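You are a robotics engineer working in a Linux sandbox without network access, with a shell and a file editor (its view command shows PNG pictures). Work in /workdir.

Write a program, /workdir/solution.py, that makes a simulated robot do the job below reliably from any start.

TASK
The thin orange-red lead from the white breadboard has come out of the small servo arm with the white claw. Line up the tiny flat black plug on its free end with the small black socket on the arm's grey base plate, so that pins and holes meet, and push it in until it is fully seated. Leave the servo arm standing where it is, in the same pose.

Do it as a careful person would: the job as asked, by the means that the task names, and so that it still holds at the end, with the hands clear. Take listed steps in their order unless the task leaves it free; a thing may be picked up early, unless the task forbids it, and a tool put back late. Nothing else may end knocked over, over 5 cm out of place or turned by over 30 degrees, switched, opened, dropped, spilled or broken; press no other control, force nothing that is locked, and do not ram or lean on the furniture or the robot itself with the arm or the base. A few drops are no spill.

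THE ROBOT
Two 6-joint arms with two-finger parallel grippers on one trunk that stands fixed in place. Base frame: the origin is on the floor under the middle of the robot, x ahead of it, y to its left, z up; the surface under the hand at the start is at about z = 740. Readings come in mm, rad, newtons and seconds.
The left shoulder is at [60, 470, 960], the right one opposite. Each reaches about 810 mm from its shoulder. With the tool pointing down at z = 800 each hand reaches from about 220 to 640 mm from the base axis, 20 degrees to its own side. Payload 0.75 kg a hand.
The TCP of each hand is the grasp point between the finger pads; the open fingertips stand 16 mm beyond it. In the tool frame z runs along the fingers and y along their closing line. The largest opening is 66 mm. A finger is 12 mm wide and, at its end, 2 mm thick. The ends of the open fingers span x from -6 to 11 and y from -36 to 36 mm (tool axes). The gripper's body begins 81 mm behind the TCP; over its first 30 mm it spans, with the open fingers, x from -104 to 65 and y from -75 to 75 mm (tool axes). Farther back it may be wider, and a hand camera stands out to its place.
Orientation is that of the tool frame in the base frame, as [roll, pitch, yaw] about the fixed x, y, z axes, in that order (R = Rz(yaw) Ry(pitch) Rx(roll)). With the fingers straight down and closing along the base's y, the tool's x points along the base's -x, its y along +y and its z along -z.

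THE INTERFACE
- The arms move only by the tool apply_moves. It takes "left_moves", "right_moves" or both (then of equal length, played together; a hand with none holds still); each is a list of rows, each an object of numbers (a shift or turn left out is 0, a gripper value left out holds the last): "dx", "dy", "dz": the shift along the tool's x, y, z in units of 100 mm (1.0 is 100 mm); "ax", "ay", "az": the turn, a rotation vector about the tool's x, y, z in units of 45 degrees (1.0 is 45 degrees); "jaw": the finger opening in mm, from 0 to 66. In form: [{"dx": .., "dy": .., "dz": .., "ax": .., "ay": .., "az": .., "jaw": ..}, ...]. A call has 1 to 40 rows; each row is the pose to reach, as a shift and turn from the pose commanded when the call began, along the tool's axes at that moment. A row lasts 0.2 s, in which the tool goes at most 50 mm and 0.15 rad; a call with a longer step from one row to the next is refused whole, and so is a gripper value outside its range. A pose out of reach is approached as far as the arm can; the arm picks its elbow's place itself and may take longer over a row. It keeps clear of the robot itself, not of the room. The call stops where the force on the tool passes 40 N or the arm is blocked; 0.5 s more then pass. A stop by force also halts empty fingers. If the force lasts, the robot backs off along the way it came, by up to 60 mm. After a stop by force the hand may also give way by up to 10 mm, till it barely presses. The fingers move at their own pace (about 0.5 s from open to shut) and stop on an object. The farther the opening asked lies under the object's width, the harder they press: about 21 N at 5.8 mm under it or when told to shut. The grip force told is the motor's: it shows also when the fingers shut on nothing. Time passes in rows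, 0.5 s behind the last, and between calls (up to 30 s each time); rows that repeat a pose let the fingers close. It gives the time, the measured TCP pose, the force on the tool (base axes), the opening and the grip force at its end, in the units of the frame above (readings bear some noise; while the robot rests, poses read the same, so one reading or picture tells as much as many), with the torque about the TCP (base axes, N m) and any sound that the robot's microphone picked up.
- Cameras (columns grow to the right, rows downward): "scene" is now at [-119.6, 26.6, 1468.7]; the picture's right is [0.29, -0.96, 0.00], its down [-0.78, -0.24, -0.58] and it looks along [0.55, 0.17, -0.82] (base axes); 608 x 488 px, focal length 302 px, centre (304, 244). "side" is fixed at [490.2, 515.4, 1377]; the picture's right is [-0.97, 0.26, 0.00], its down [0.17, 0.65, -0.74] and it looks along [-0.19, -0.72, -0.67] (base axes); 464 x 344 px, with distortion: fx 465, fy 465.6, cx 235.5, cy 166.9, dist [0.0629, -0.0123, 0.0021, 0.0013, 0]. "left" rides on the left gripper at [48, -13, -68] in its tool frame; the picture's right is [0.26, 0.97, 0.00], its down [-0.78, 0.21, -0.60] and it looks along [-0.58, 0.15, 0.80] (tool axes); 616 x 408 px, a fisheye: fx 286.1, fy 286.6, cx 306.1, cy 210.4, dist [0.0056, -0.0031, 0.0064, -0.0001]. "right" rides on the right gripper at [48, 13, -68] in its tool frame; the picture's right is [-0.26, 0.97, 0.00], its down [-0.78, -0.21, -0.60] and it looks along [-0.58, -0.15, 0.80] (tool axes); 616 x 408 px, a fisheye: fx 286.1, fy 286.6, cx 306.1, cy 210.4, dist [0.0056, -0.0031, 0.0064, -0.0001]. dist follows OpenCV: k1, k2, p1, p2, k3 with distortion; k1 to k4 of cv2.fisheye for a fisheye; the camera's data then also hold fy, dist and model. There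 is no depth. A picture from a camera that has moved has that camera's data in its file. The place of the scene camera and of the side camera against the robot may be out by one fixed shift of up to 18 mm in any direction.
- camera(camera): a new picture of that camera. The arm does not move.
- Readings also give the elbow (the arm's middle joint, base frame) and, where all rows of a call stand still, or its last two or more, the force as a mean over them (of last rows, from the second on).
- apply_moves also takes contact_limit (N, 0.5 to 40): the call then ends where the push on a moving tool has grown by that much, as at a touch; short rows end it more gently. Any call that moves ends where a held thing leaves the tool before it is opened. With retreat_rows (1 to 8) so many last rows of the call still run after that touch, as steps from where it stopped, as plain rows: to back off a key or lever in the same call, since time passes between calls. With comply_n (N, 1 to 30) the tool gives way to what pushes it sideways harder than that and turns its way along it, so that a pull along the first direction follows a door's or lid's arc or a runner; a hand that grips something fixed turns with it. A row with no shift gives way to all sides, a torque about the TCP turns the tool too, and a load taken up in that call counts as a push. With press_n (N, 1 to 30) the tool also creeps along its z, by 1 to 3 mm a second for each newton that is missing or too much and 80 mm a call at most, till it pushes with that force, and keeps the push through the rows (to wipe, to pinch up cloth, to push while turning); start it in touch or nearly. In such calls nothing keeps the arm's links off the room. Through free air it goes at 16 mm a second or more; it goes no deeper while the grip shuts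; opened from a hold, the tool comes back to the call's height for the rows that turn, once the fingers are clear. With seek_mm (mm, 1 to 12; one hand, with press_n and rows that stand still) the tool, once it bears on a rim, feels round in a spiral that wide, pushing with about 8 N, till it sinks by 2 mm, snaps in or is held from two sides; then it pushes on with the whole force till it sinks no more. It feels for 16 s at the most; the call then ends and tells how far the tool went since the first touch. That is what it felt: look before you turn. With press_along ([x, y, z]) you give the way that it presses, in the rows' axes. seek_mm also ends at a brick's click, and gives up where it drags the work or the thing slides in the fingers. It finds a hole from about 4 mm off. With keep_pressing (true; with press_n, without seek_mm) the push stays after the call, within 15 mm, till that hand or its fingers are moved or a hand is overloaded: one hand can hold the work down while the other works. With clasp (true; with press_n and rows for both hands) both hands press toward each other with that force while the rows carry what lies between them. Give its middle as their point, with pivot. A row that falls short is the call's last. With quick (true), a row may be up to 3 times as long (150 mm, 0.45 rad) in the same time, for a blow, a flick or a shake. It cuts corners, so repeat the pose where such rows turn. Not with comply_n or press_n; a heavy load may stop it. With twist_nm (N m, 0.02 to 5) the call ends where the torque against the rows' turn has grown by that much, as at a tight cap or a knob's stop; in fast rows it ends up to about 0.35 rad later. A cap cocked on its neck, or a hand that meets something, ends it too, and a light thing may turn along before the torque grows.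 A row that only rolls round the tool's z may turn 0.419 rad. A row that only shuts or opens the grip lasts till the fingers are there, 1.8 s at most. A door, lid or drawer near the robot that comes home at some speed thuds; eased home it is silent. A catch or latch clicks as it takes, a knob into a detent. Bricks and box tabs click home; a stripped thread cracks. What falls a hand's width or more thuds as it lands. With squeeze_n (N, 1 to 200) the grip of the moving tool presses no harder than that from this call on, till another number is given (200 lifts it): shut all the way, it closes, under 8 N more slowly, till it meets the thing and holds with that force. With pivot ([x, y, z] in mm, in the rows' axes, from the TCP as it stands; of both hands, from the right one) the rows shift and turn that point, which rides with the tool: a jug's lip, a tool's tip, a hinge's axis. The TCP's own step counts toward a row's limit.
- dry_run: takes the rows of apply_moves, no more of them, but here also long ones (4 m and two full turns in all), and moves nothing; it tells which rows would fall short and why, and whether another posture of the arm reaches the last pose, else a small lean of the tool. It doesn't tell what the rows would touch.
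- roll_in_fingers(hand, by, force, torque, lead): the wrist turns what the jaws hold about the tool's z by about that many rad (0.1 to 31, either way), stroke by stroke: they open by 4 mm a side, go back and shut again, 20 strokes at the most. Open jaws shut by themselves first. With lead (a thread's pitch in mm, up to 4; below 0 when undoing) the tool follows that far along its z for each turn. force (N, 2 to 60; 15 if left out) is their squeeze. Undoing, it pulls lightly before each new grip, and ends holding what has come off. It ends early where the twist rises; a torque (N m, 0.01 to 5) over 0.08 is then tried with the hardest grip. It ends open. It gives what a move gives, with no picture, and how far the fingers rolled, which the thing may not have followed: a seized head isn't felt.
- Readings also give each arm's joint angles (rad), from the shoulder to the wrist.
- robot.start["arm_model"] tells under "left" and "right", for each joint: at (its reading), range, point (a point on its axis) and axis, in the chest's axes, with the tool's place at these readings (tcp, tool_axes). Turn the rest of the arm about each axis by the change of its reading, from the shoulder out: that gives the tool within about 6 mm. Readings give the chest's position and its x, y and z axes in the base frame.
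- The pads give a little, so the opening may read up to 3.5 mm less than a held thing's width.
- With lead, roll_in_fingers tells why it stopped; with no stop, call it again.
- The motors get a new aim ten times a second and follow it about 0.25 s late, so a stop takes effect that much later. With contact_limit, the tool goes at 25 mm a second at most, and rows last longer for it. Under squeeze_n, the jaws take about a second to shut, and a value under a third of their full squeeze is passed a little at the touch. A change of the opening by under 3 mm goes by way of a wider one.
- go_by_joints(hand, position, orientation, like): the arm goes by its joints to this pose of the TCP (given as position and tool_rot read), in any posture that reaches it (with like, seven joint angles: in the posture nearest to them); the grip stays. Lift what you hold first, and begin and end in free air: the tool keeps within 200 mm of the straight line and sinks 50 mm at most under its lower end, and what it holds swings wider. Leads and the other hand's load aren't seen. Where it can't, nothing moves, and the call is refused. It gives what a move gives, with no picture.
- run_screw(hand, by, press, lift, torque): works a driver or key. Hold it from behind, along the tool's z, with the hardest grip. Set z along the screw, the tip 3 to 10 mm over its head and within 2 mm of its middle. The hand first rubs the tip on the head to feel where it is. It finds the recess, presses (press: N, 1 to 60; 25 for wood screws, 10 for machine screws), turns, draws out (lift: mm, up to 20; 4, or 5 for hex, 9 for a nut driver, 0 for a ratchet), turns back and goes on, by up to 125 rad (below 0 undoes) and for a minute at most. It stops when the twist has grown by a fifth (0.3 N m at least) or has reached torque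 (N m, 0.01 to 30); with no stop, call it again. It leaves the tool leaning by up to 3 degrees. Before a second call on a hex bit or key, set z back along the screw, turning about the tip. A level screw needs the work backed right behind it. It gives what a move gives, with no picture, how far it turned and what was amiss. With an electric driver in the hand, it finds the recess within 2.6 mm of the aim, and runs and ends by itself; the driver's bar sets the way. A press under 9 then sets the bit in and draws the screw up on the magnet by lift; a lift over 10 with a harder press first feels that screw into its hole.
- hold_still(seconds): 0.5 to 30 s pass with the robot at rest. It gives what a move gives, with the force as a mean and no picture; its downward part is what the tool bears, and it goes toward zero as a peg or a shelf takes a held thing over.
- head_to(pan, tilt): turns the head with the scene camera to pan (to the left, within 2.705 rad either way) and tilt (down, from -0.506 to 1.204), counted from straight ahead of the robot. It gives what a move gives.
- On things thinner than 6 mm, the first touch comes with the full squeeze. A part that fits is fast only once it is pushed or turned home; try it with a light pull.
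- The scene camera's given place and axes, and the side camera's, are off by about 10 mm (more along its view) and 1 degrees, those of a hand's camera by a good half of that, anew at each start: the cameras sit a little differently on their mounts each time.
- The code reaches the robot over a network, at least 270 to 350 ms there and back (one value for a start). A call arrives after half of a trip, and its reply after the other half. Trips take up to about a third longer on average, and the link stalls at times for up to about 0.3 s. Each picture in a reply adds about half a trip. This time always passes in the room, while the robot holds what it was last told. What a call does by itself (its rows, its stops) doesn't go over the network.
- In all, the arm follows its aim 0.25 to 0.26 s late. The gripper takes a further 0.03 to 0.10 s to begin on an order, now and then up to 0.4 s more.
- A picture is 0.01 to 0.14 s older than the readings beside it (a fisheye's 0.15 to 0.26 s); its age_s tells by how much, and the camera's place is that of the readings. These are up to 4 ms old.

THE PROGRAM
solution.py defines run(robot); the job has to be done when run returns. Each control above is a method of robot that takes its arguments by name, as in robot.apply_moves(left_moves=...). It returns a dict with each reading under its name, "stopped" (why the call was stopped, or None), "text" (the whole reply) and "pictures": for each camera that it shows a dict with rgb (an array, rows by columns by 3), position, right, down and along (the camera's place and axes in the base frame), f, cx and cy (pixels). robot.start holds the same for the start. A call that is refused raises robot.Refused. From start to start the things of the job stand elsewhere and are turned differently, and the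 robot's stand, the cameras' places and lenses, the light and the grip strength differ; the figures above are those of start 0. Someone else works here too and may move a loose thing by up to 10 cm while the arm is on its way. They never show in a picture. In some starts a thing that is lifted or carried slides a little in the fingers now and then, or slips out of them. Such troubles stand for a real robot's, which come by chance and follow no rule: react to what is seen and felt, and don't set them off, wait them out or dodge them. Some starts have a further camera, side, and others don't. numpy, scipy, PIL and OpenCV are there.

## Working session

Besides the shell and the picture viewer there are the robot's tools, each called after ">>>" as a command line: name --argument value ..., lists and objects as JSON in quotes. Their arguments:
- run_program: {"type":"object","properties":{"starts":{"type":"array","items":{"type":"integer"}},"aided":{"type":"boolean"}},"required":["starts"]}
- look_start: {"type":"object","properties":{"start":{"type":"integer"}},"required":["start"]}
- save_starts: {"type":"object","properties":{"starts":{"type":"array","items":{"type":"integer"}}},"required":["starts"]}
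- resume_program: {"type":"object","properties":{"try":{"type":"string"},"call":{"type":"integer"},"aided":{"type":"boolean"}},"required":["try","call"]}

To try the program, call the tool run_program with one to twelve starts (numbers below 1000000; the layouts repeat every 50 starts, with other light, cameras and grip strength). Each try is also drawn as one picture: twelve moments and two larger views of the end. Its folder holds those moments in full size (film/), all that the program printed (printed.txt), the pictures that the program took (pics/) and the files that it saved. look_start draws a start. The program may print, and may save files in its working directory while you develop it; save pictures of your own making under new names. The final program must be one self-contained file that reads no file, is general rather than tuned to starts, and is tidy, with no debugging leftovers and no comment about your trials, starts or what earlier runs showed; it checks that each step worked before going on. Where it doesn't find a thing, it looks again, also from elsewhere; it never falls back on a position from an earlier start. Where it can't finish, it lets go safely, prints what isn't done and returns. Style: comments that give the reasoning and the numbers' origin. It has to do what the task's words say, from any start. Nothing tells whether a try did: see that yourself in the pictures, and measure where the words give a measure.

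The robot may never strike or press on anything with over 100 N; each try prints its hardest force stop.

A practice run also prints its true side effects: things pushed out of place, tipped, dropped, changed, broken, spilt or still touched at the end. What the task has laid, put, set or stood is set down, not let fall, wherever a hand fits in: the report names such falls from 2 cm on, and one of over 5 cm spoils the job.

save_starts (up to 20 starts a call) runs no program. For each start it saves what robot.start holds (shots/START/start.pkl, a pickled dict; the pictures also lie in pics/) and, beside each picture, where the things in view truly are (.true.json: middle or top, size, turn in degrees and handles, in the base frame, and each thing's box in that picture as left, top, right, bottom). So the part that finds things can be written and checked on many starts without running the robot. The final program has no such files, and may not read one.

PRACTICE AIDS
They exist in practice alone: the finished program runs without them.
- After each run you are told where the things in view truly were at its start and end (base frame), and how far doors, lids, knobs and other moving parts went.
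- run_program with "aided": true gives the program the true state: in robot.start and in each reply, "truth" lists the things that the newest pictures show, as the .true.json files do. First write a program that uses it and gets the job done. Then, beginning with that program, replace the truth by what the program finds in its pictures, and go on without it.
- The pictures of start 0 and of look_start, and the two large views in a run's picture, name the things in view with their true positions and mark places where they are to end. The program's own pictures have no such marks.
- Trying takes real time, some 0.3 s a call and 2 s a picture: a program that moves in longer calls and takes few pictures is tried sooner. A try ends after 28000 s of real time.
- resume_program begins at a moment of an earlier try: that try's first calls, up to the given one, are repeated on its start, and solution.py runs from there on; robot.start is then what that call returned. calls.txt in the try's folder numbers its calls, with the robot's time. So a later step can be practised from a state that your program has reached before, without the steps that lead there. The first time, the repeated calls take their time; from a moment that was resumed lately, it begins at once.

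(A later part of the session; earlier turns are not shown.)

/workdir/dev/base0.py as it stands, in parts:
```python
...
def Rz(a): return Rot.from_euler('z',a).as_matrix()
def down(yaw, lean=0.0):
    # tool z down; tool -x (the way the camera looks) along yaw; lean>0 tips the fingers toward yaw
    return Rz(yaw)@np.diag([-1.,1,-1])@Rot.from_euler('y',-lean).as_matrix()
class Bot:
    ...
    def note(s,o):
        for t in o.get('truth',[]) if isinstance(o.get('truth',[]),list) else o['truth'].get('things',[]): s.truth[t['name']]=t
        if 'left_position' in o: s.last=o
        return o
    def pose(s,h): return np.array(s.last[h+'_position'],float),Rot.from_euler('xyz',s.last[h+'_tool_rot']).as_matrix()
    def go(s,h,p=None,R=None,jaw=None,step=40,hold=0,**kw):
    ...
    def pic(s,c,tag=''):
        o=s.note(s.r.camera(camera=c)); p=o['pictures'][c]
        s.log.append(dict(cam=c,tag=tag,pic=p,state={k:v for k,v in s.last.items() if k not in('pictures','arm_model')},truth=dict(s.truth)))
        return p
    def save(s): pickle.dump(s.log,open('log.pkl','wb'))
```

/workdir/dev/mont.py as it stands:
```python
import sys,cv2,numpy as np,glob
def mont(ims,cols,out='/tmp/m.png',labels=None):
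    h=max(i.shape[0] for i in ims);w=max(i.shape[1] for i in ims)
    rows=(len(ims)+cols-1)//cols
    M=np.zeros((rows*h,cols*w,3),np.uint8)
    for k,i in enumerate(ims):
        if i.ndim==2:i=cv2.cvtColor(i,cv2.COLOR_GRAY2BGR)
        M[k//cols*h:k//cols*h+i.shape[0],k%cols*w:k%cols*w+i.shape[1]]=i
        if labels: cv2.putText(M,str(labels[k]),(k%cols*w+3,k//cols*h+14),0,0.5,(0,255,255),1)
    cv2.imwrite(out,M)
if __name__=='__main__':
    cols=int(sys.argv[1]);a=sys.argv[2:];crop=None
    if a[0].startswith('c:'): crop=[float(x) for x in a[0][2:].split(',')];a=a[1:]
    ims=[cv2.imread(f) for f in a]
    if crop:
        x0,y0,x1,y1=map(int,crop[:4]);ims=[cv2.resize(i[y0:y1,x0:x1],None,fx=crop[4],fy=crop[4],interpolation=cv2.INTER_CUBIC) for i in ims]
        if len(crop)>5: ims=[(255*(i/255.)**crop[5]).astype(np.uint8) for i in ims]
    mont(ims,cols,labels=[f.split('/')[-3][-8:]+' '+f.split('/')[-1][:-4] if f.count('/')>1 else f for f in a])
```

View /tmp/a.png

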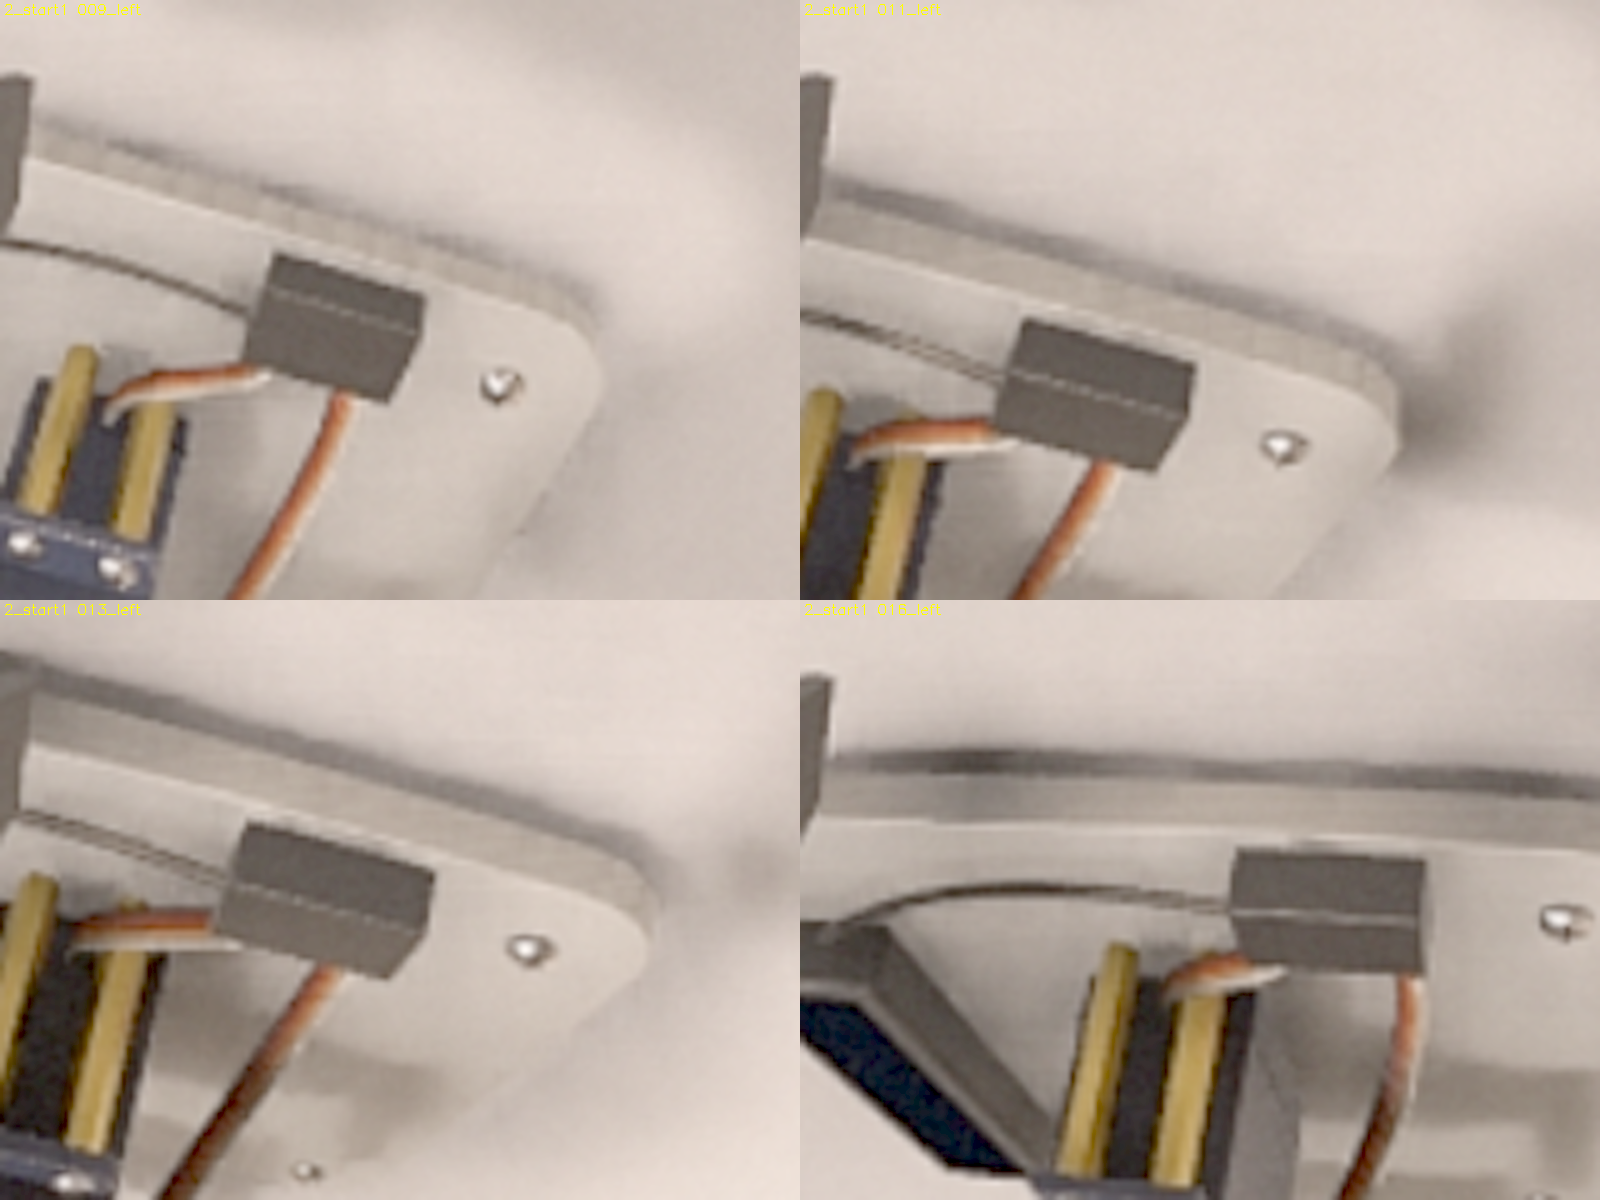

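View /tmp/m.png

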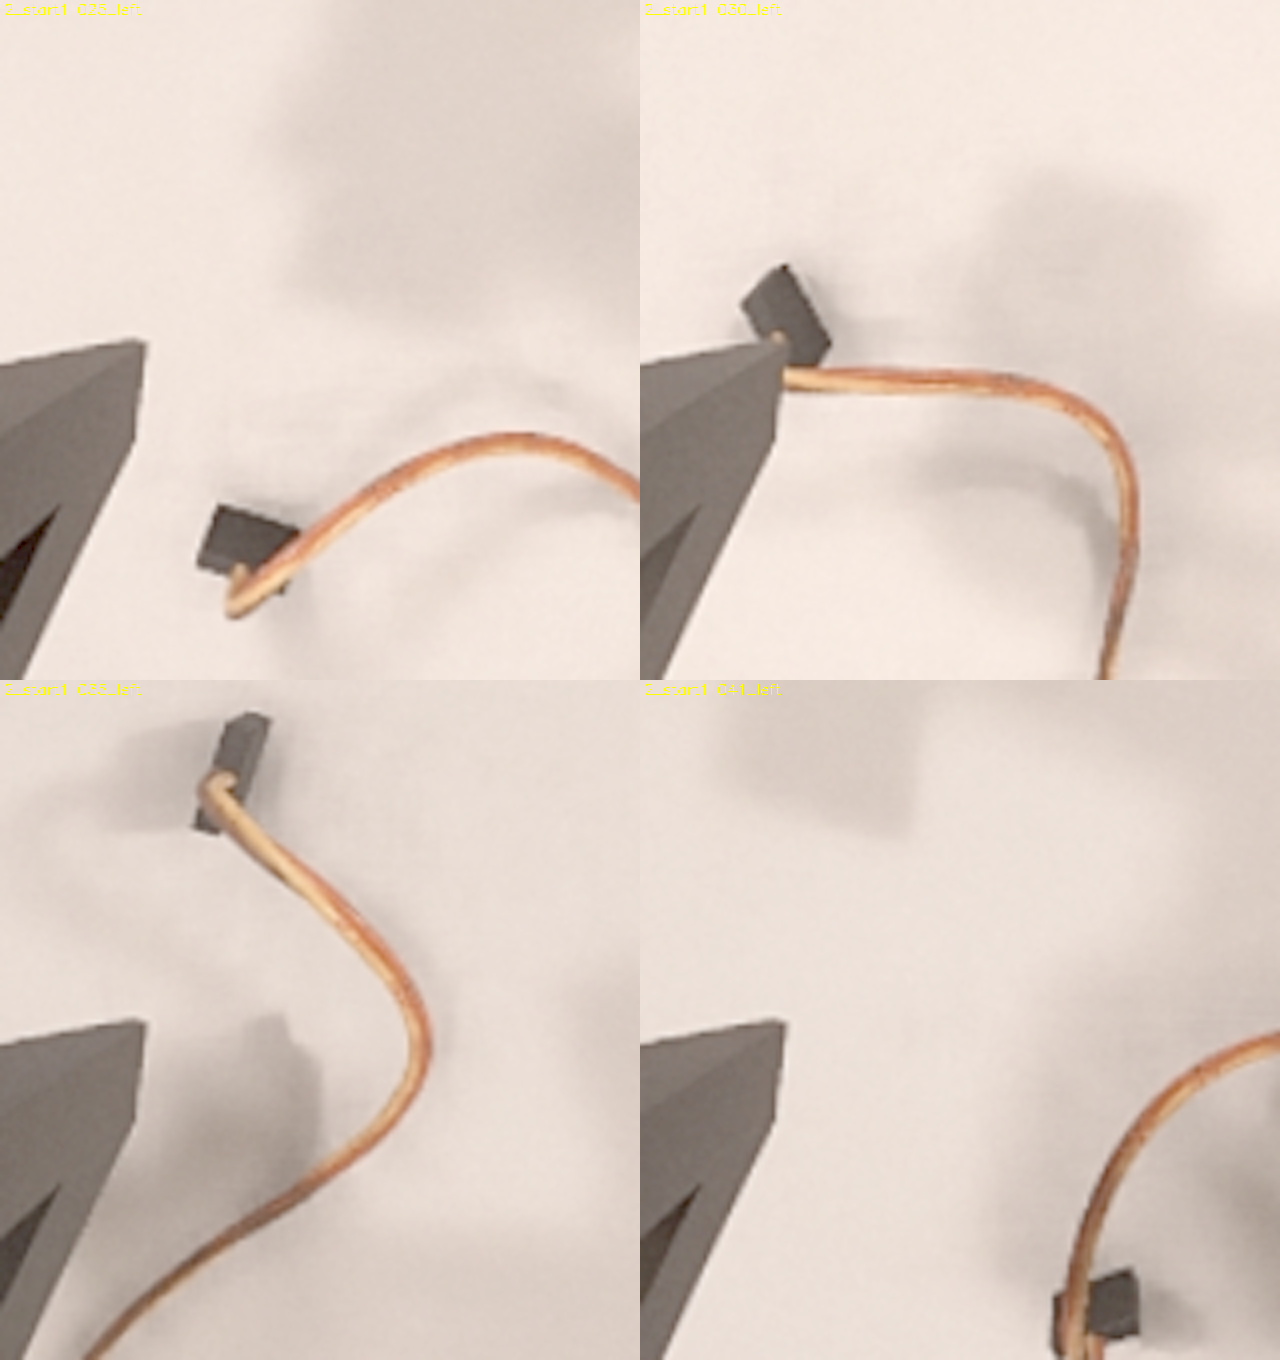

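```bash
cd /workdir && cat > dev/e2.py <<'E'
def run(robot):
    b=Bot(robot)
    rig=b.truth['servo claw rig']; plug=b.truth['servo lead rig plug']
    c=np.array(rig['centre']);c[2]=740; a=np.radians(rig['yaw']); R=Rz(a)
    b.go('left',[300,400,1000])
    h='right'
    b.go(h,c+R@[-70,20,170],down(a))
    b.pic(h)
    for x,y,z,l,dy in [(-60,20,100,0,0),(-60,20,50,0,0),(-55,20,35,0,0),(-55,20,35,0.5,0),(-60,20,25,0.8,0),(-60,25,45,0.3,-0.8),(-60,25,40,0.0,-1.57),(-60,25,40,0.3,-1.57),(-60,25,40,-0.4,-1.57),(-65,30,60,0.0,-2.0),(-60,20,70,0,0),(-60,20,50,0,0.8),(-60,20,50,0,1.57),(-60,20,40,0.4,1.57),(-60,20,120,0,1.57)]:
        b.go(h,c+R@[x,y,z],down(a+dy,l),jaw=30,hold=2); b.pic(h)
    b.save()
E
cat dev/base0.py dev/e2.py > solution.py
```

```text
(no output)
```

>>> run_program --starts '[1]' --aided true

```text
start 1: the program ran to its end; ended at 45 s after 33 calls; force stops 0; side effects: claw pan was changed; picture: runs/003_start1/film.png
truly, at the start (base frame, mm): servo lead rig plug middle [390.0, 66.0, 746.0], turned -50.0 degrees; servo claw rig middle [406.0, -114.0, 765.0], turned -22.0 degrees; claw boom middle [446.0, -140.0, 826.0], turned to -0.0 degrees (shut -25.0, open 50.0); claw turntable middle [405.0, -117.0, 815.0], turned to -0.0 degrees (shut -75.0, open 75.0); claw wrist middle [497.0, -157.0, 815.0], turned to 0.0 degrees (shut -75.0, open 75.0); claw finger middle [528.0, -183.0, 828.0], turned to 17.5 degrees (shut 0.0, open 35.0); claw thumb middle [542.0, -147.0, 828.0], turned to 17.5 degrees (shut 0.0, open 35.0); pan knob middle [524.0, 269.0, 769.0], turned to 0.0 degrees (shut -150.0, open 150.0); roll knob middle [544.0, 244.0, 769.0], turned to -0.0 degrees (shut -150.0, open 150.0); servo lead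 middle [572.0, 186.0, 763.0]; knob board middle [572.0, 237.0, 760.0], turned -52.0 degrees; crocodile clip middle [600.0, 312.0, 800.0], turned -142.0 degrees; claw wire middle [616.0, 294.0, 798.0]; roll wire middle [603.0, 316.0, 793.0]; pan wire middle [605.0, 315.0, 794.0]; crocodile clip middle [659.0, 238.0, 793.0], turned -142.0 degrees
truly, at the end (base frame, mm): servo lead rig plug middle [390.0, 66.0, 746.0], turned -50.0 degrees; servo claw rig middle [406.0, -114.0, 765.0], turned -21.0 degrees; claw turntable middle [406.0, -117.0, 815.0], turned to 9.4 degrees (shut -75.0, open 75.0); claw boom middle [450.0, -132.0, 826.0], turned to -0.5 degrees (shut -25.0, open 50.0); claw wrist middle [503.0, -140.0, 814.0], turned to 0.0 degrees (shut -75.0, open 75.0); claw thumb middle [546.0, -123.0, 827.0], turned to 17.5 degrees (shut 0.0, open 35.0); claw finger middle [538.0, -161.0, 827.0], turned to 17.5 degrees (shut 0.0, open 35.0); pan knob middle [524.0, 269.0, 769.0], turned to 0.0 degrees (shut -150.0, open 150.0); servo lead middle [572.0, 186.0, 763.0]; claw knob middle [583.0, 194.0, 769.0], turned to 0.0 degrees (shut -150.0, open 150.0); crocodile clip middle [600.0, 312.0, 800.0], turned -142.0 degrees; tilt knob middle [563.0, 219.0, 769.0], turned to -50.0 degrees (shut -150.0, open 150.0); roll wire middle [603.0, 316.0, 793.0]; pan wire middle [605.0, 315.0, 794.0]; knob board middle [572.0, 237.0, 760.0], turned -52.0 degrees; claw wire middle [616.0, 294.0, 798.0]
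truly, parts that move: claw boom turns from -25 (shut) to 50 (open) degrees: -0 at the start, -0.5 to -0 on the way, -0.5 at the end; claw turntable turns from -75 (shut) to 75 (open) degrees: -0 at the start, -3.7 to 9.4 on the way, 9.4 at the end; claw wrist turns from -75 (shut) to 75 (open) degrees: 0 at the start, 0 to 0 on the way, 0 at the end; claw finger turns from 0 (shut) to 35 (open) degrees: 17.5 at the start, 17.5 to 17.5 on the way, 17.5 at the end; claw thumb turns from 0 (shut) to 35 (open) degrees: 17.5 at the start, 17.5 to 17.5 on the way, 17.5 at the end; pan knob turns from -150 (shut) to 150 (open) degrees: 0 at the start, 0 to 0 on the way, 0 at the end; roll knob turns from -150 (shut) to 150 (open) degrees: -0 at the start, -0 to -0 on the way, -0 at the end; claw knob turns from -150 (shut) to 150 (open) degrees: 0 at the start, 0 to 0 on the way, 0 at the end
F [1.6, 3.8, 5.9] w 30.1 0.1 q [0.932, 0.611, 0.0, 1.384, -0.002, 1.136, 1.314] None t 6.0 []
right go [357.86 -72.98 790.  ] err [1.44 1.28 9.1 ] [ 0.46 -0.49  0.2 ] F [1.8, 3.6, 6.0] w 30.1 0.1 q [0.927, 0.696, 0.0, 1.412, -0.002, 1.023, 1.309] None t 8.1 []
right go [362.5  -74.85 775.  ] err [ 0.2  -0.25  5.3 ] [-0.   -0.25  0.14] F [-6.4, -6.9, 4.3] w 30.1 0.0 q [0.918, 0.733, 0.0, 1.412, -0.002, 0.993, 1.3] None t 10.0 []
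right go [362.5  -74.85 775.  ] err [4.1  2.15 6.6 ] [ 0.8  -0.39 -0.3 ] F [1.3, -0.1, 3.1] w 30.1 0.1 q [1.105, 0.74, 0.0, 1.494, -0.625, 0.951, 1.88] None t 12.4 []
right go [357.86 -72.98 765.  ] err [2.24 0.08 5.5 ] [ 0.55 -0.29  0.15] F [-3.2, -7.7, 6.0] w 30.1 1.0 q [1.216, 0.834, 0.0, 1.501, -0.953, 1.077, 2.196] None t 14.7 []
right go [359.73 -68.34 785.  ] err [0.87 0.94 2.5 ] [ 0.12 -0.28  0.35] F [-11.6, -18.7, 3.2] w 30.1 0.2 q [1.026, 0.857, 0.0, 1.175, -0.253, 1.297, 2.295] None t 18.0 []
right go [359.73 -68.34 780.  ] err [-0.23 -0.16 -8.5 ] [-0.95  0.4   0.77] F [10.7, 17.8, -2.6] w 30.1 0.0 q [0.932, 0.771, 0.0, 1.372, -0.003, 1.014, 2.873] None t 21.1 []
right go [359.73 -68.34 780.  ] err [ 2.57 -0.16  2.9 ] [ 0.13 -0.15 -0.12] F [-14.3, -22.2, 2.9] w 30.1 0.0 q [0.953, 0.958, 0.0, 0.986, -0.07, 1.485, 2.923] None t 23.3 []
right go [359.73 -68.34 780.  ] err [ 1.77  4.84 -0.5 ] [-0.26 -1.01  1.42] F [10.7, 15.9, -0.2] w 30.1 0.1 q [0.89, 0.597, 0.0, 1.758, 0.274, 0.414, 2.585] None t 26.2 []
right go [356.97 -61.84 800.  ] err [ 3.93 -4.16 -5.5 ] [ 9.09 -5.53 12.4 ] F [-11.0, -13.6, 2.0] w 30.1 0.1 q [0.915, 0.63, 0.0, 1.569, 0.058, 0.759, 3.042] None t 28.3 []
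right go [357.86 -72.98 810.  ] err [  3.44  -7.72 -24.  ] [ 7.86 -4.52 11.33] F [10.4, 14.0, -7.1] w 30.1 0.1 q [0.895, 0.63, 0.0, 1.6, 0.059, 0.759, 1.042] None t 33.2 []
right go [357.86 -72.98 790.  ] err [ 6.84 -2.62 -5.2 ] [ 9.39 -5.64 11.51] F [-8.7, -7.9, 4.6] w 29.8 0.1 q [0.895, 0.635, 0.0, 1.602, 0.066, 0.721, 0.232] None t 36.3 []
right go [357.86 -72.98 790.  ] err [ 8.74 -4.12 -6.9 ] [ 9.06 -5.39 11.  ] F [-4.9, -8.4, 3.8] w 30.1 0.0 q [0.89, 0.641, 0.0, 1.599, 0.066, 0.726, -0.534] None t 39.2 []
right go [357.86 -72.98 780.  ] err [ 8.54 14.78  6.5 ] [10.26 -8.21 15.2 ] F [8.2, 17.4, 8.3] w 30.1 0.0 q [0.827, 0.579, 0.0, 1.857, 1.084, 0.307, -1.632] None t 41.6 []
right go [357.86 -72.98 860.  ] err [ -0.66 -19.22 -28.6 ] [ 7.67 -4.01 11.29] F [-0.5, -0.5, -9.9] w 30.1 0.0 q [0.885, 0.517, 0.0, 1.627, 0.059, 0.855, -0.534] None t 44.1 []
```

```bash
cd /workdir; d=$(ls -d runs/* | tail -1); python3 dev/mont.py 4 c:180,60,440,260,1.8,0.55 $(ls $d/pics/*_right.png | tail -16)
```

```text
(no output)
```

View /tmp/m.png

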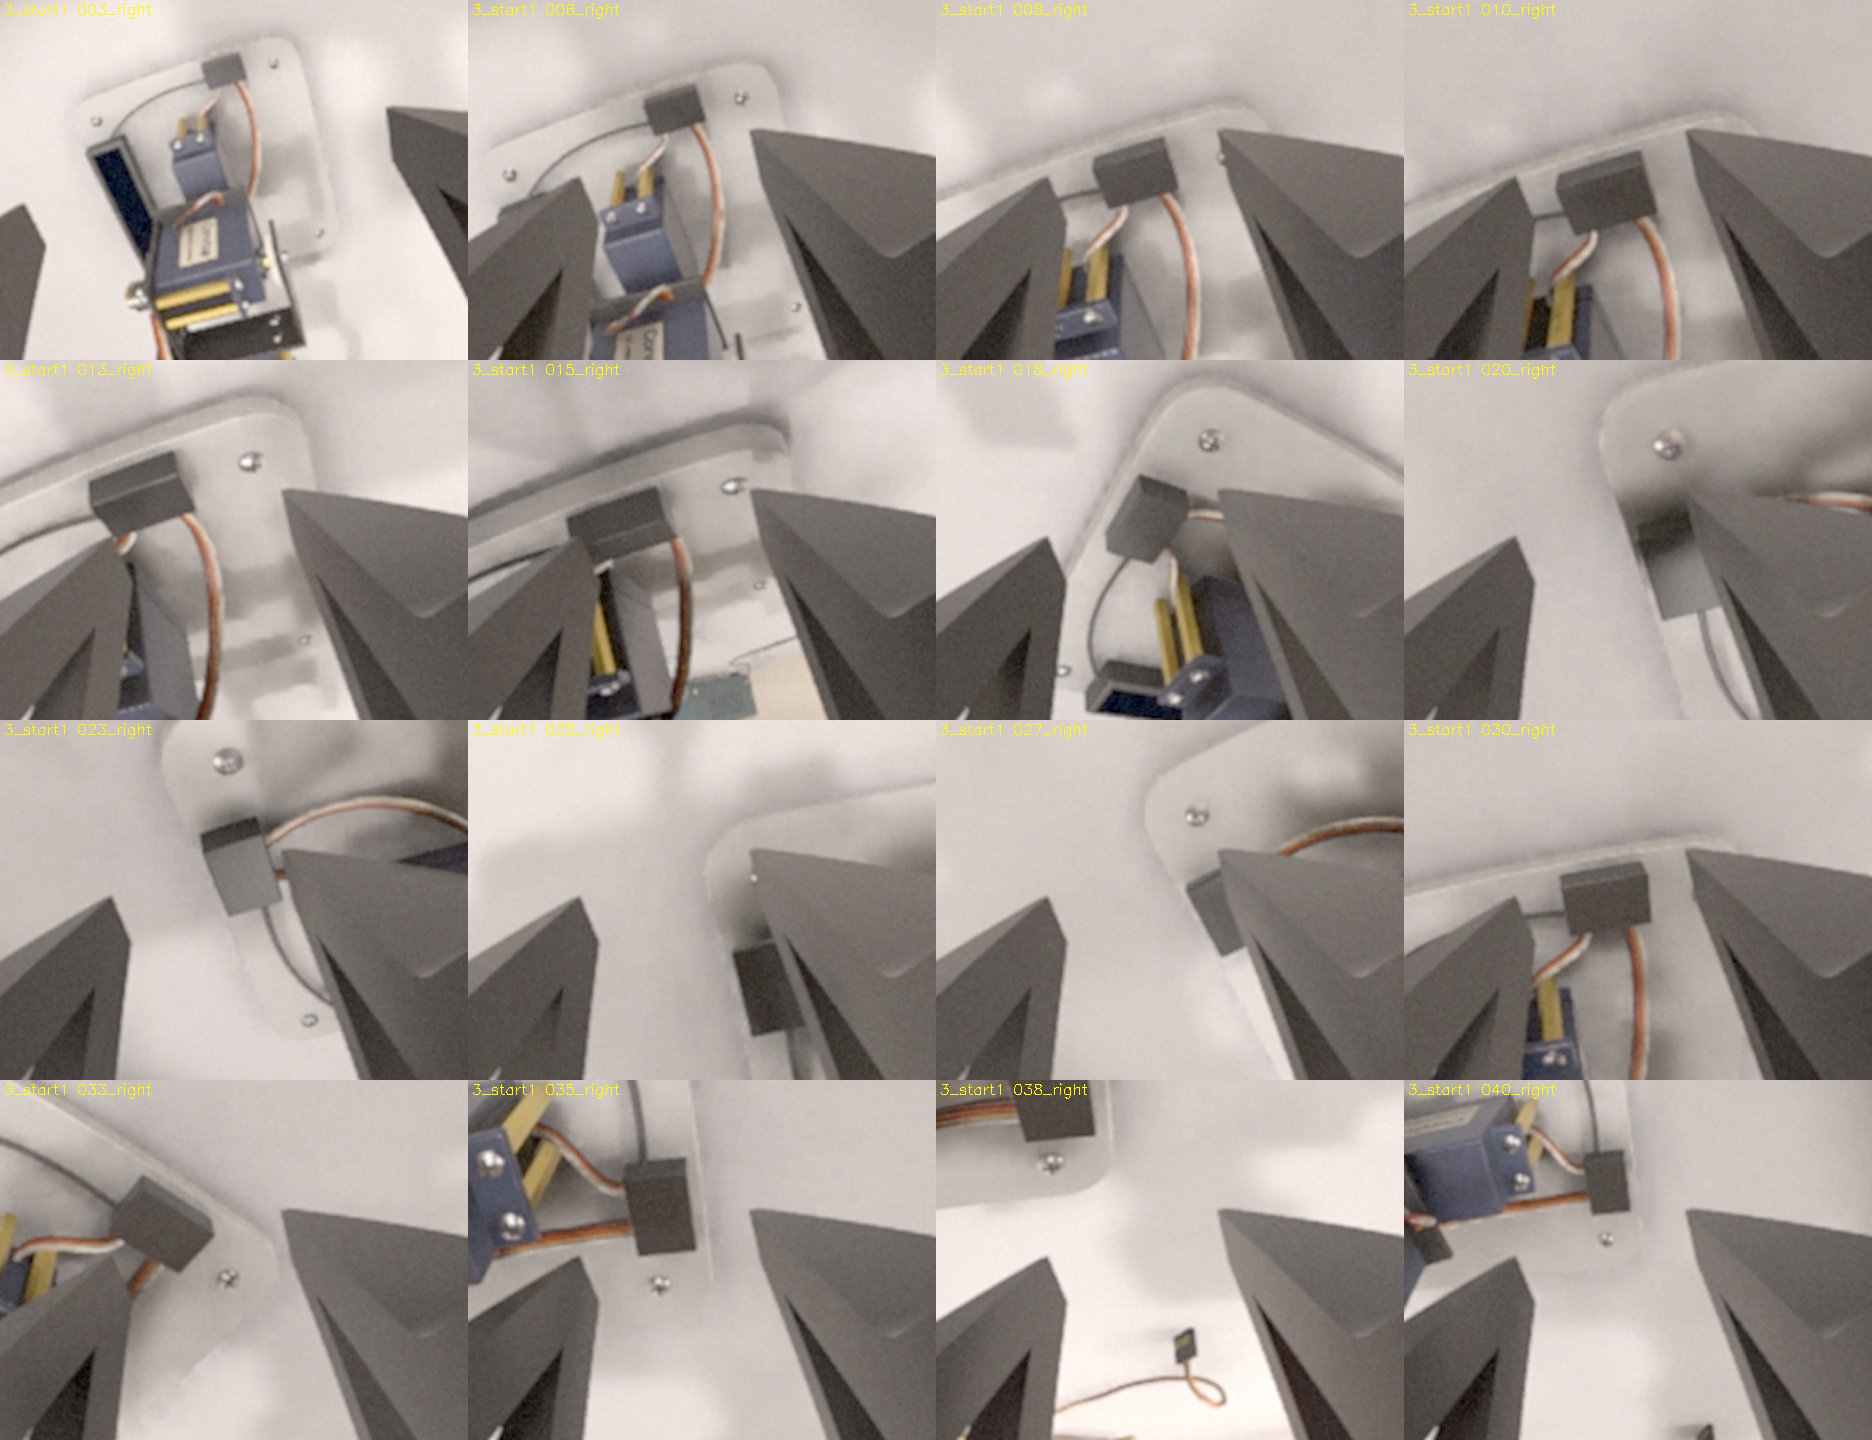

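```bash
cd /workdir && python3 - <<'E'
import pickle,numpy as np,cv2
from scipy.spatial.transform import Rotation as Rot
np.set_printoptions(precision=3,suppress=True,linewidth=200)
for h in('left','right'):
  ims=[]
  for s in range(20):
    d=pickle.load(open(f'shots/{s}/start.pkl','rb'));p=d['pictures'][h]
    R=Rot.from_euler('xyz',d[h+'_tool_rot']).as_matrix()
    if s<8:print(h,s,R.T@(p['position']-d[h+'_position']),R.T@p['along'],R.T@p['right'],p['f'],p['fy'],p['cx'],p['cy'],p['dist'],p['rgb'].shape,list(d['pictures']))
    ims.append(p['rgb'][:,:,::-1])
  cv2.imwrite(f'/tmp/{h}.png',np.mean(ims,0).astype(np.uint8))
E
python3 dev/mont.py 2 /tmp/left.png /tmp/right.png; cp /tmp/m.png /tmp/a.png; python3 dev/mont.py 4 c:0,0,616,408,0.75 shots/{2,3,4,5,6,7,8,9,13,15,17,18}/pics/000_left.png
```

```text
left 0 [ 46.953 -12.993 -67.687] [-0.577  0.153  0.803] [0.256 0.967 0.   ] 286.1 286.6 306.1 210.4 [ 0.006 -0.003  0.006 -0.   ] (408, 616, 3) ['scene', 'right', 'left', 'side']
left 1 [ 48.452 -12.864 -67.259] [-0.577  0.152  0.803] [0.256 0.967 0.   ] 286.1 286.6 306.1 210.4 [ 0.006 -0.003  0.006 -0.   ] (408, 616, 3) ['scene', 'right', 'left', 'side']
left 2 [ 47.952 -12.96  -67.607] [-0.576  0.152  0.803] [0.256 0.967 0.001] 286.1 286.6 306.1 210.4 [ 0.006 -0.003  0.006 -0.   ] (408, 616, 3) ['scene', 'right', 'left', 'side']
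left 3 [ 46.951 -12.226 -67.432] [-0.576  0.153  0.803] [ 0.255  0.967 -0.001] 286.1 286.6 306.1 210.4 [ 0.006 -0.003  0.006 -0.   ] (408, 616, 3) ['scene', 'right', 'left', 'side']
left 4 [ 46.549 -12.563 -67.113] [-0.578  0.152  0.802] [ 0.254  0.967 -0.   ] 286.1 286.6 306.1 210.4 [ 0.006 -0.003  0.006 -0.   ] (408, 616, 3) ['scene', 'right', 'left', 'side']
left 5 [ 46.585 -12.396 -67.192] [-0.578  0.152  0.801] [ 0.255  0.967 -0.   ] 286.1 286.6 306.1 210.4 [ 0.006 -0.003  0.006 -0.   ] (408, 616, 3) ['scene', 'right', 'left', 'side']
left 6 [ 46.963 -13.248 -67.331] [-0.577  0.153  0.802] [ 0.256  0.967 -0.001] 286.1 286.6 306.1 210.4 [ 0.006 -0.003  0.006 -0.   ] (408, 616, 3) ['scene', 'right', 'left', 'side']
left 7 [ 46.966 -11.809 -67.164] [-0.576  0.153  0.803] [ 0.255  0.967 -0.   ] 286.1 286.6 306.1 210.4 [ 0.006 -0.003  0.006 -0.   ] (408, 616, 3) ['scene', 'right', 'left', 'side']
right 0 [ 48.652  12.152 -67.945] [-0.577 -0.153  0.802] [-0.256  0.967  0.001] 286.1 286.6 306.1 210.4 [ 0.006 -0.003  0.006 -0.   ] (408, 616, 3) ['scene', 'right', 'left', 'side']
right 1 [ 46.954  14.158 -68.082] [-0.576 -0.153  0.803] [-0.257  0.967  0.   ] 286.1 286.6 306.1 210.4 [ 0.006 -0.003  0.006 -0.   ] (408, 616, 3) ['scene', 'right', 'left', 'side']
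right 2 [ 47.956  13.832 -68.069] [-0.578 -0.152  0.802] [-0.255  0.967 -0.   ] 286.1 286.6 306.1 210.4 [ 0.006 -0.003  0.006 -0.   ] (408, 616, 3) ['scene', 'right', 'left', 'side']
right 3 [ 47.596  11.562 -68.128] [-0.577 -0.152  0.802] [-0.256  0.967 -0.002] 286.1 286.6 306.1 210.4 [ 0.006 -0.003  0.006 -0.   ] (408, 616, 3) ['scene', 'right', 'left', 'side']
right 4 [ 48.422  11.255 -68.182] [-0.577 -0.153  0.802] [-0.256  0.967  0.   ] 286.1 286.6 306.1 210.4 [ 0.006 -0.003  0.006 -0.   ] (408, 616, 3) ['scene', 'right', 'left', 'side']
right 5 [ 47.463  11.194 -67.992] [-0.578 -0.153  0.802] [-0.257  0.966 -0.   ] 286.1 286.6 306.1 210.4 [ 0.006 -0.003  0.006 -0.   ] (408, 616, 3) ['scene', 'right', 'left', 'side']
right 6 [ 49.221  12.465 -68.213] [-0.576 -0.153  0.803] [-0.255  0.967  0.001] 286.1 286.6 306.1 210.4 [ 0.006 -0.003  0.006 -0.   ] (408, 616, 3) ['scene', 'right', 'left', 'side']
right 7 [ 46.516  11.453 -68.047] [-0.577 -0.152  0.802] [-0.256  0.967 -0.001] 286.1 286.6 306.1 210.4 [ 0.006 -0.003  0.006 -0.   ] (408, 616, 3) ['scene', 'right', 'left', 'side']
```

View /tmp/a.png

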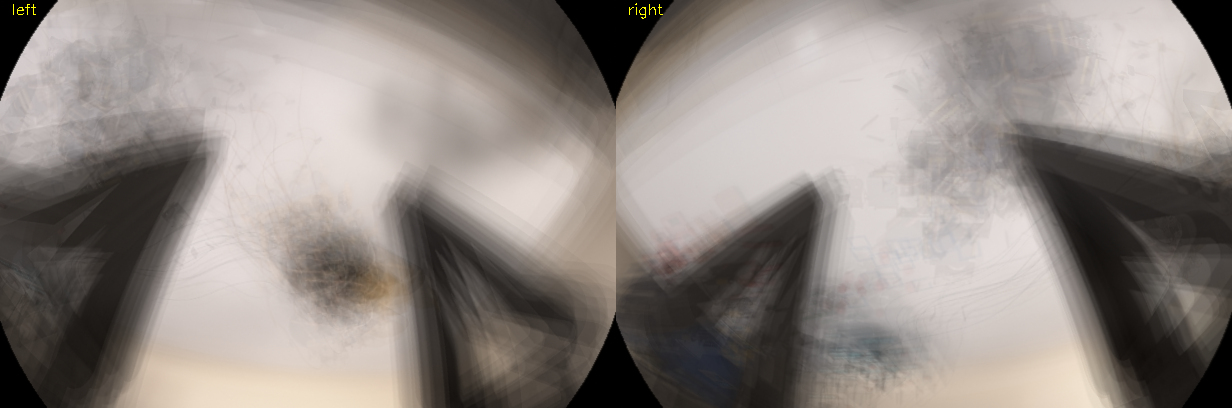

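View /tmp/m.png

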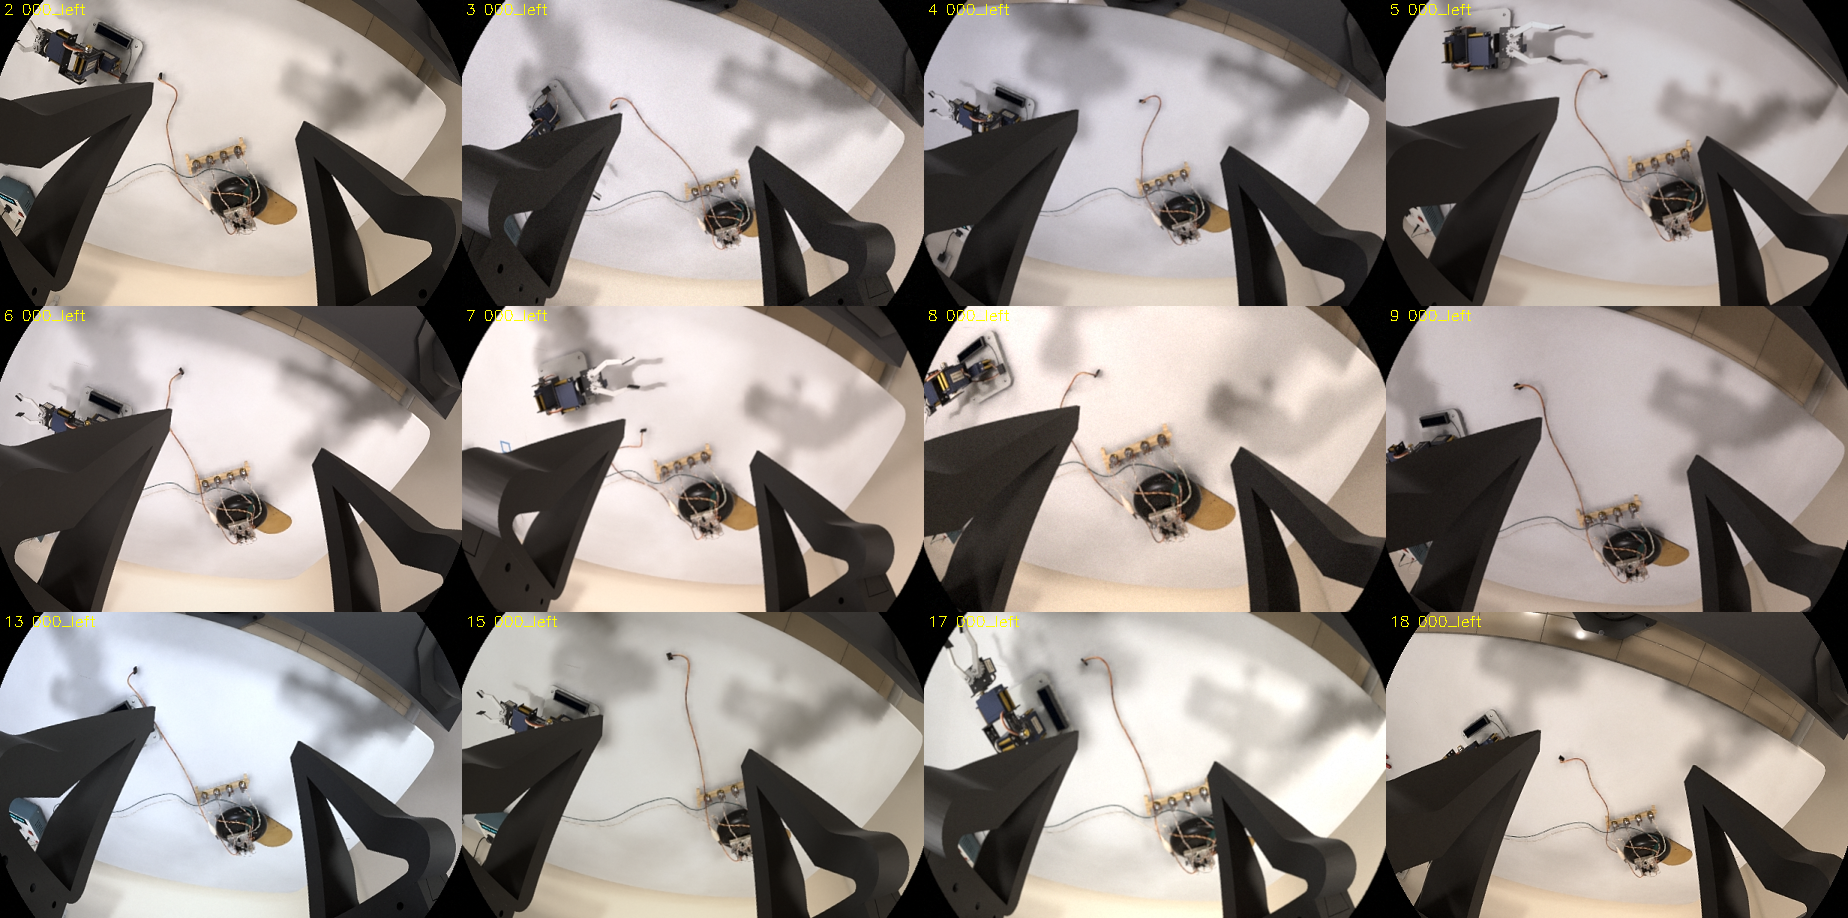

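```bash
cd /workdir && cat >> dev/base0.py <<'E'
def Ry(a): return Rot.from_euler('y',a).as_matrix()
L1,L2,L3,OFF=305.94,300.0,199.7,0.1974
SH={'left':np.array([60.,470,960]),'right':np.array([60.,-470,960])}; SG={'left':-1,'right':1}
def fk(h,q):
    s=SG[h]; A=Rz(s*q[0]); B=A@Ry(q[1]+q[2]); R=B@Rz(s*q[3])@Ry(q[4])@Rz(s*q[5])
    return SH[h]+L1*(A@Ry(q[1]+OFF))[:,2]+L2*B[:,2]+L3*R[:,2],R
def ik(h,p,R):
    s=SG[h]; w=p-L3*R[:,2]-SH[h]; r=np.hypot(w[0],w[1]); d=np.linalg.norm(w)
    if d>L1+L2: return None
    az=np.arctan2(w[1],w[0]); e=np.arccos((d*d-L1*L1-L2*L2)/(2*L1*L2))
    u=np.arctan2(r,w[2])-np.arctan2(L2*np.sin(e),L1+L2*np.cos(e))
    M=(Rz(az)@Ry(u+e)).T@R
    return np.array([s*az,u-OFF,e+OFF,s*np.arctan2(M[1,2],M[0,2]),np.arccos(M[2,2]),s*np.arctan2(M[2,1],-M[2,0])])
def jgo(b,h,p,R):
    q=ik(h,np.array(p,float),R)
    o=b.note(b.r.go_by_joints(hand=h,position=[float(x) for x in p],orientation=[float(x) for x in Rot.from_matrix(R).as_euler('xyz')],like=[float(x) for x in np.insert(q,2,0)]))
    b.cmd[h]=(np.array(p,float),R); pm,Rm=b.pose(h)
    print(h,'jgo',p,'err',pm-p,np.degrees(Rot.from_matrix(Rm@R.T).as_rotvec()),'dq',1000*(np.delete(o[h+'_joint angles'],2)-q),o['t'],o['stopped'])
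def play(b,h,poses,jaw=None,tag='',**kw):
    p0,R0=b.cmd[h]; rows=[]
    for p,R in poses:
        a=R0.T@(p-p0)/100; w=Rot.from_matrix(R0.T@R).as_rotvec()/(np.pi/4)
        rows.append(dict(zip(('dx','dy','dz','ax','ay','az'),map(float,np.r_[a,w]))))
        if jaw is not None: rows[-1]['jaw']=float(jaw)
    o=b.note(b.r.apply_moves(**{h+'_moves':rows},**kw)); b.cmd[h]=poses[-1]
    pm,Rm=b.pose(h); p,R=poses[-1]; q=ik(h,p,R)
    print(tag,'cmd',p,'err',pm-p,'dq',(1000*(np.delete(o[h+'_joint angles'],2)-q)).round(1),'fk-p',fk(h,np.delete(o[h+'_joint angles'],2))[0]-pm,'F',o[h+'_ft_force'],o['t'],o['stopped'])
    b.log.append(dict(cam=None,tag=tag,cmd=poses[-1],state={k:v for k,v in o.items() if k not in('pictures','truth')}))
    return o
E
cat > dev/e3.py <<'E'
def run(robot):
    b=Bot(robot)
    rig=b.truth['servo claw rig']; plug=b.truth['servo lead rig plug']
    c=np.array(rig['centre']);c[2]=740; a=np.radians(rig['yaw']); R=Rz(a)
    jgo(b,'left',[350,450,900],down(0,-0.5)); jgo(b,'right',[350,-350,900],down(0,-0.5))
    for j in (66,50,35,20,8,0):
        for h in('left','right'): b.go(h,jaw=j,hold=3); b.pic(h,'finger')
    h='right'; b.go(h,jaw=66,hold=2)
    for yaw in (-1.6,-0.8,0,0.8,1.6,2.4,3.2,3.9):
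      for lean,z,back in ((-0.2,140,-10),(0.3,130,40)):
        p=c+[0,0,z]-back*np.array([np.cos(yaw),np.sin(yaw),0]); q=ik(h,p,down(yaw,lean))
        if q is None or q[2]<0.5 or abs(q[5])>3 or q[4]<0.3: print('skip',yaw,lean,q); continue
        jgo(b,h,p+[0,0,30],down(yaw,lean)); b.go(h,p,hold=2); b.pic(h,'orbit'); b.go(h,p+[0,0,50])
    p=c+R@[-62,22,52]; Rt=down(a)
    jgo(b,h,p+[0,0,120],Rt); b.go(h,p,jaw=66,hold=2)
    q0=ik(h,p,Rt)
    for k in range(3): play(b,h,[(p,Rt)]*5,tag='hold')
    b.pic(h,'dyn')
    o=b.note(robot.hold_still(seconds=10)); print('hold_still',b.pose(h)[0]-p)
    play(b,h,[(p,Rt)]*40,tag='hold40')
    for j in (0,1,2,4):
        for v in (10,20,30,25,20,15,10,5,0,-10,-20,-30,-25,-20,-15,-10,-5,0):
            q=q0.copy(); q[j]+=(v-(10 if j in(1,2) else 0))*1e-3*(1 if j!=0 else 0.6); play(b,h,[fk(h,q)]*2,tag=f'j{j} {v}')
            if v%10==0: b.pic(h,'dyn')
    b.save()
E
cat dev/base0.py dev/e3.py > solution.py
```

```text
(no output)
```

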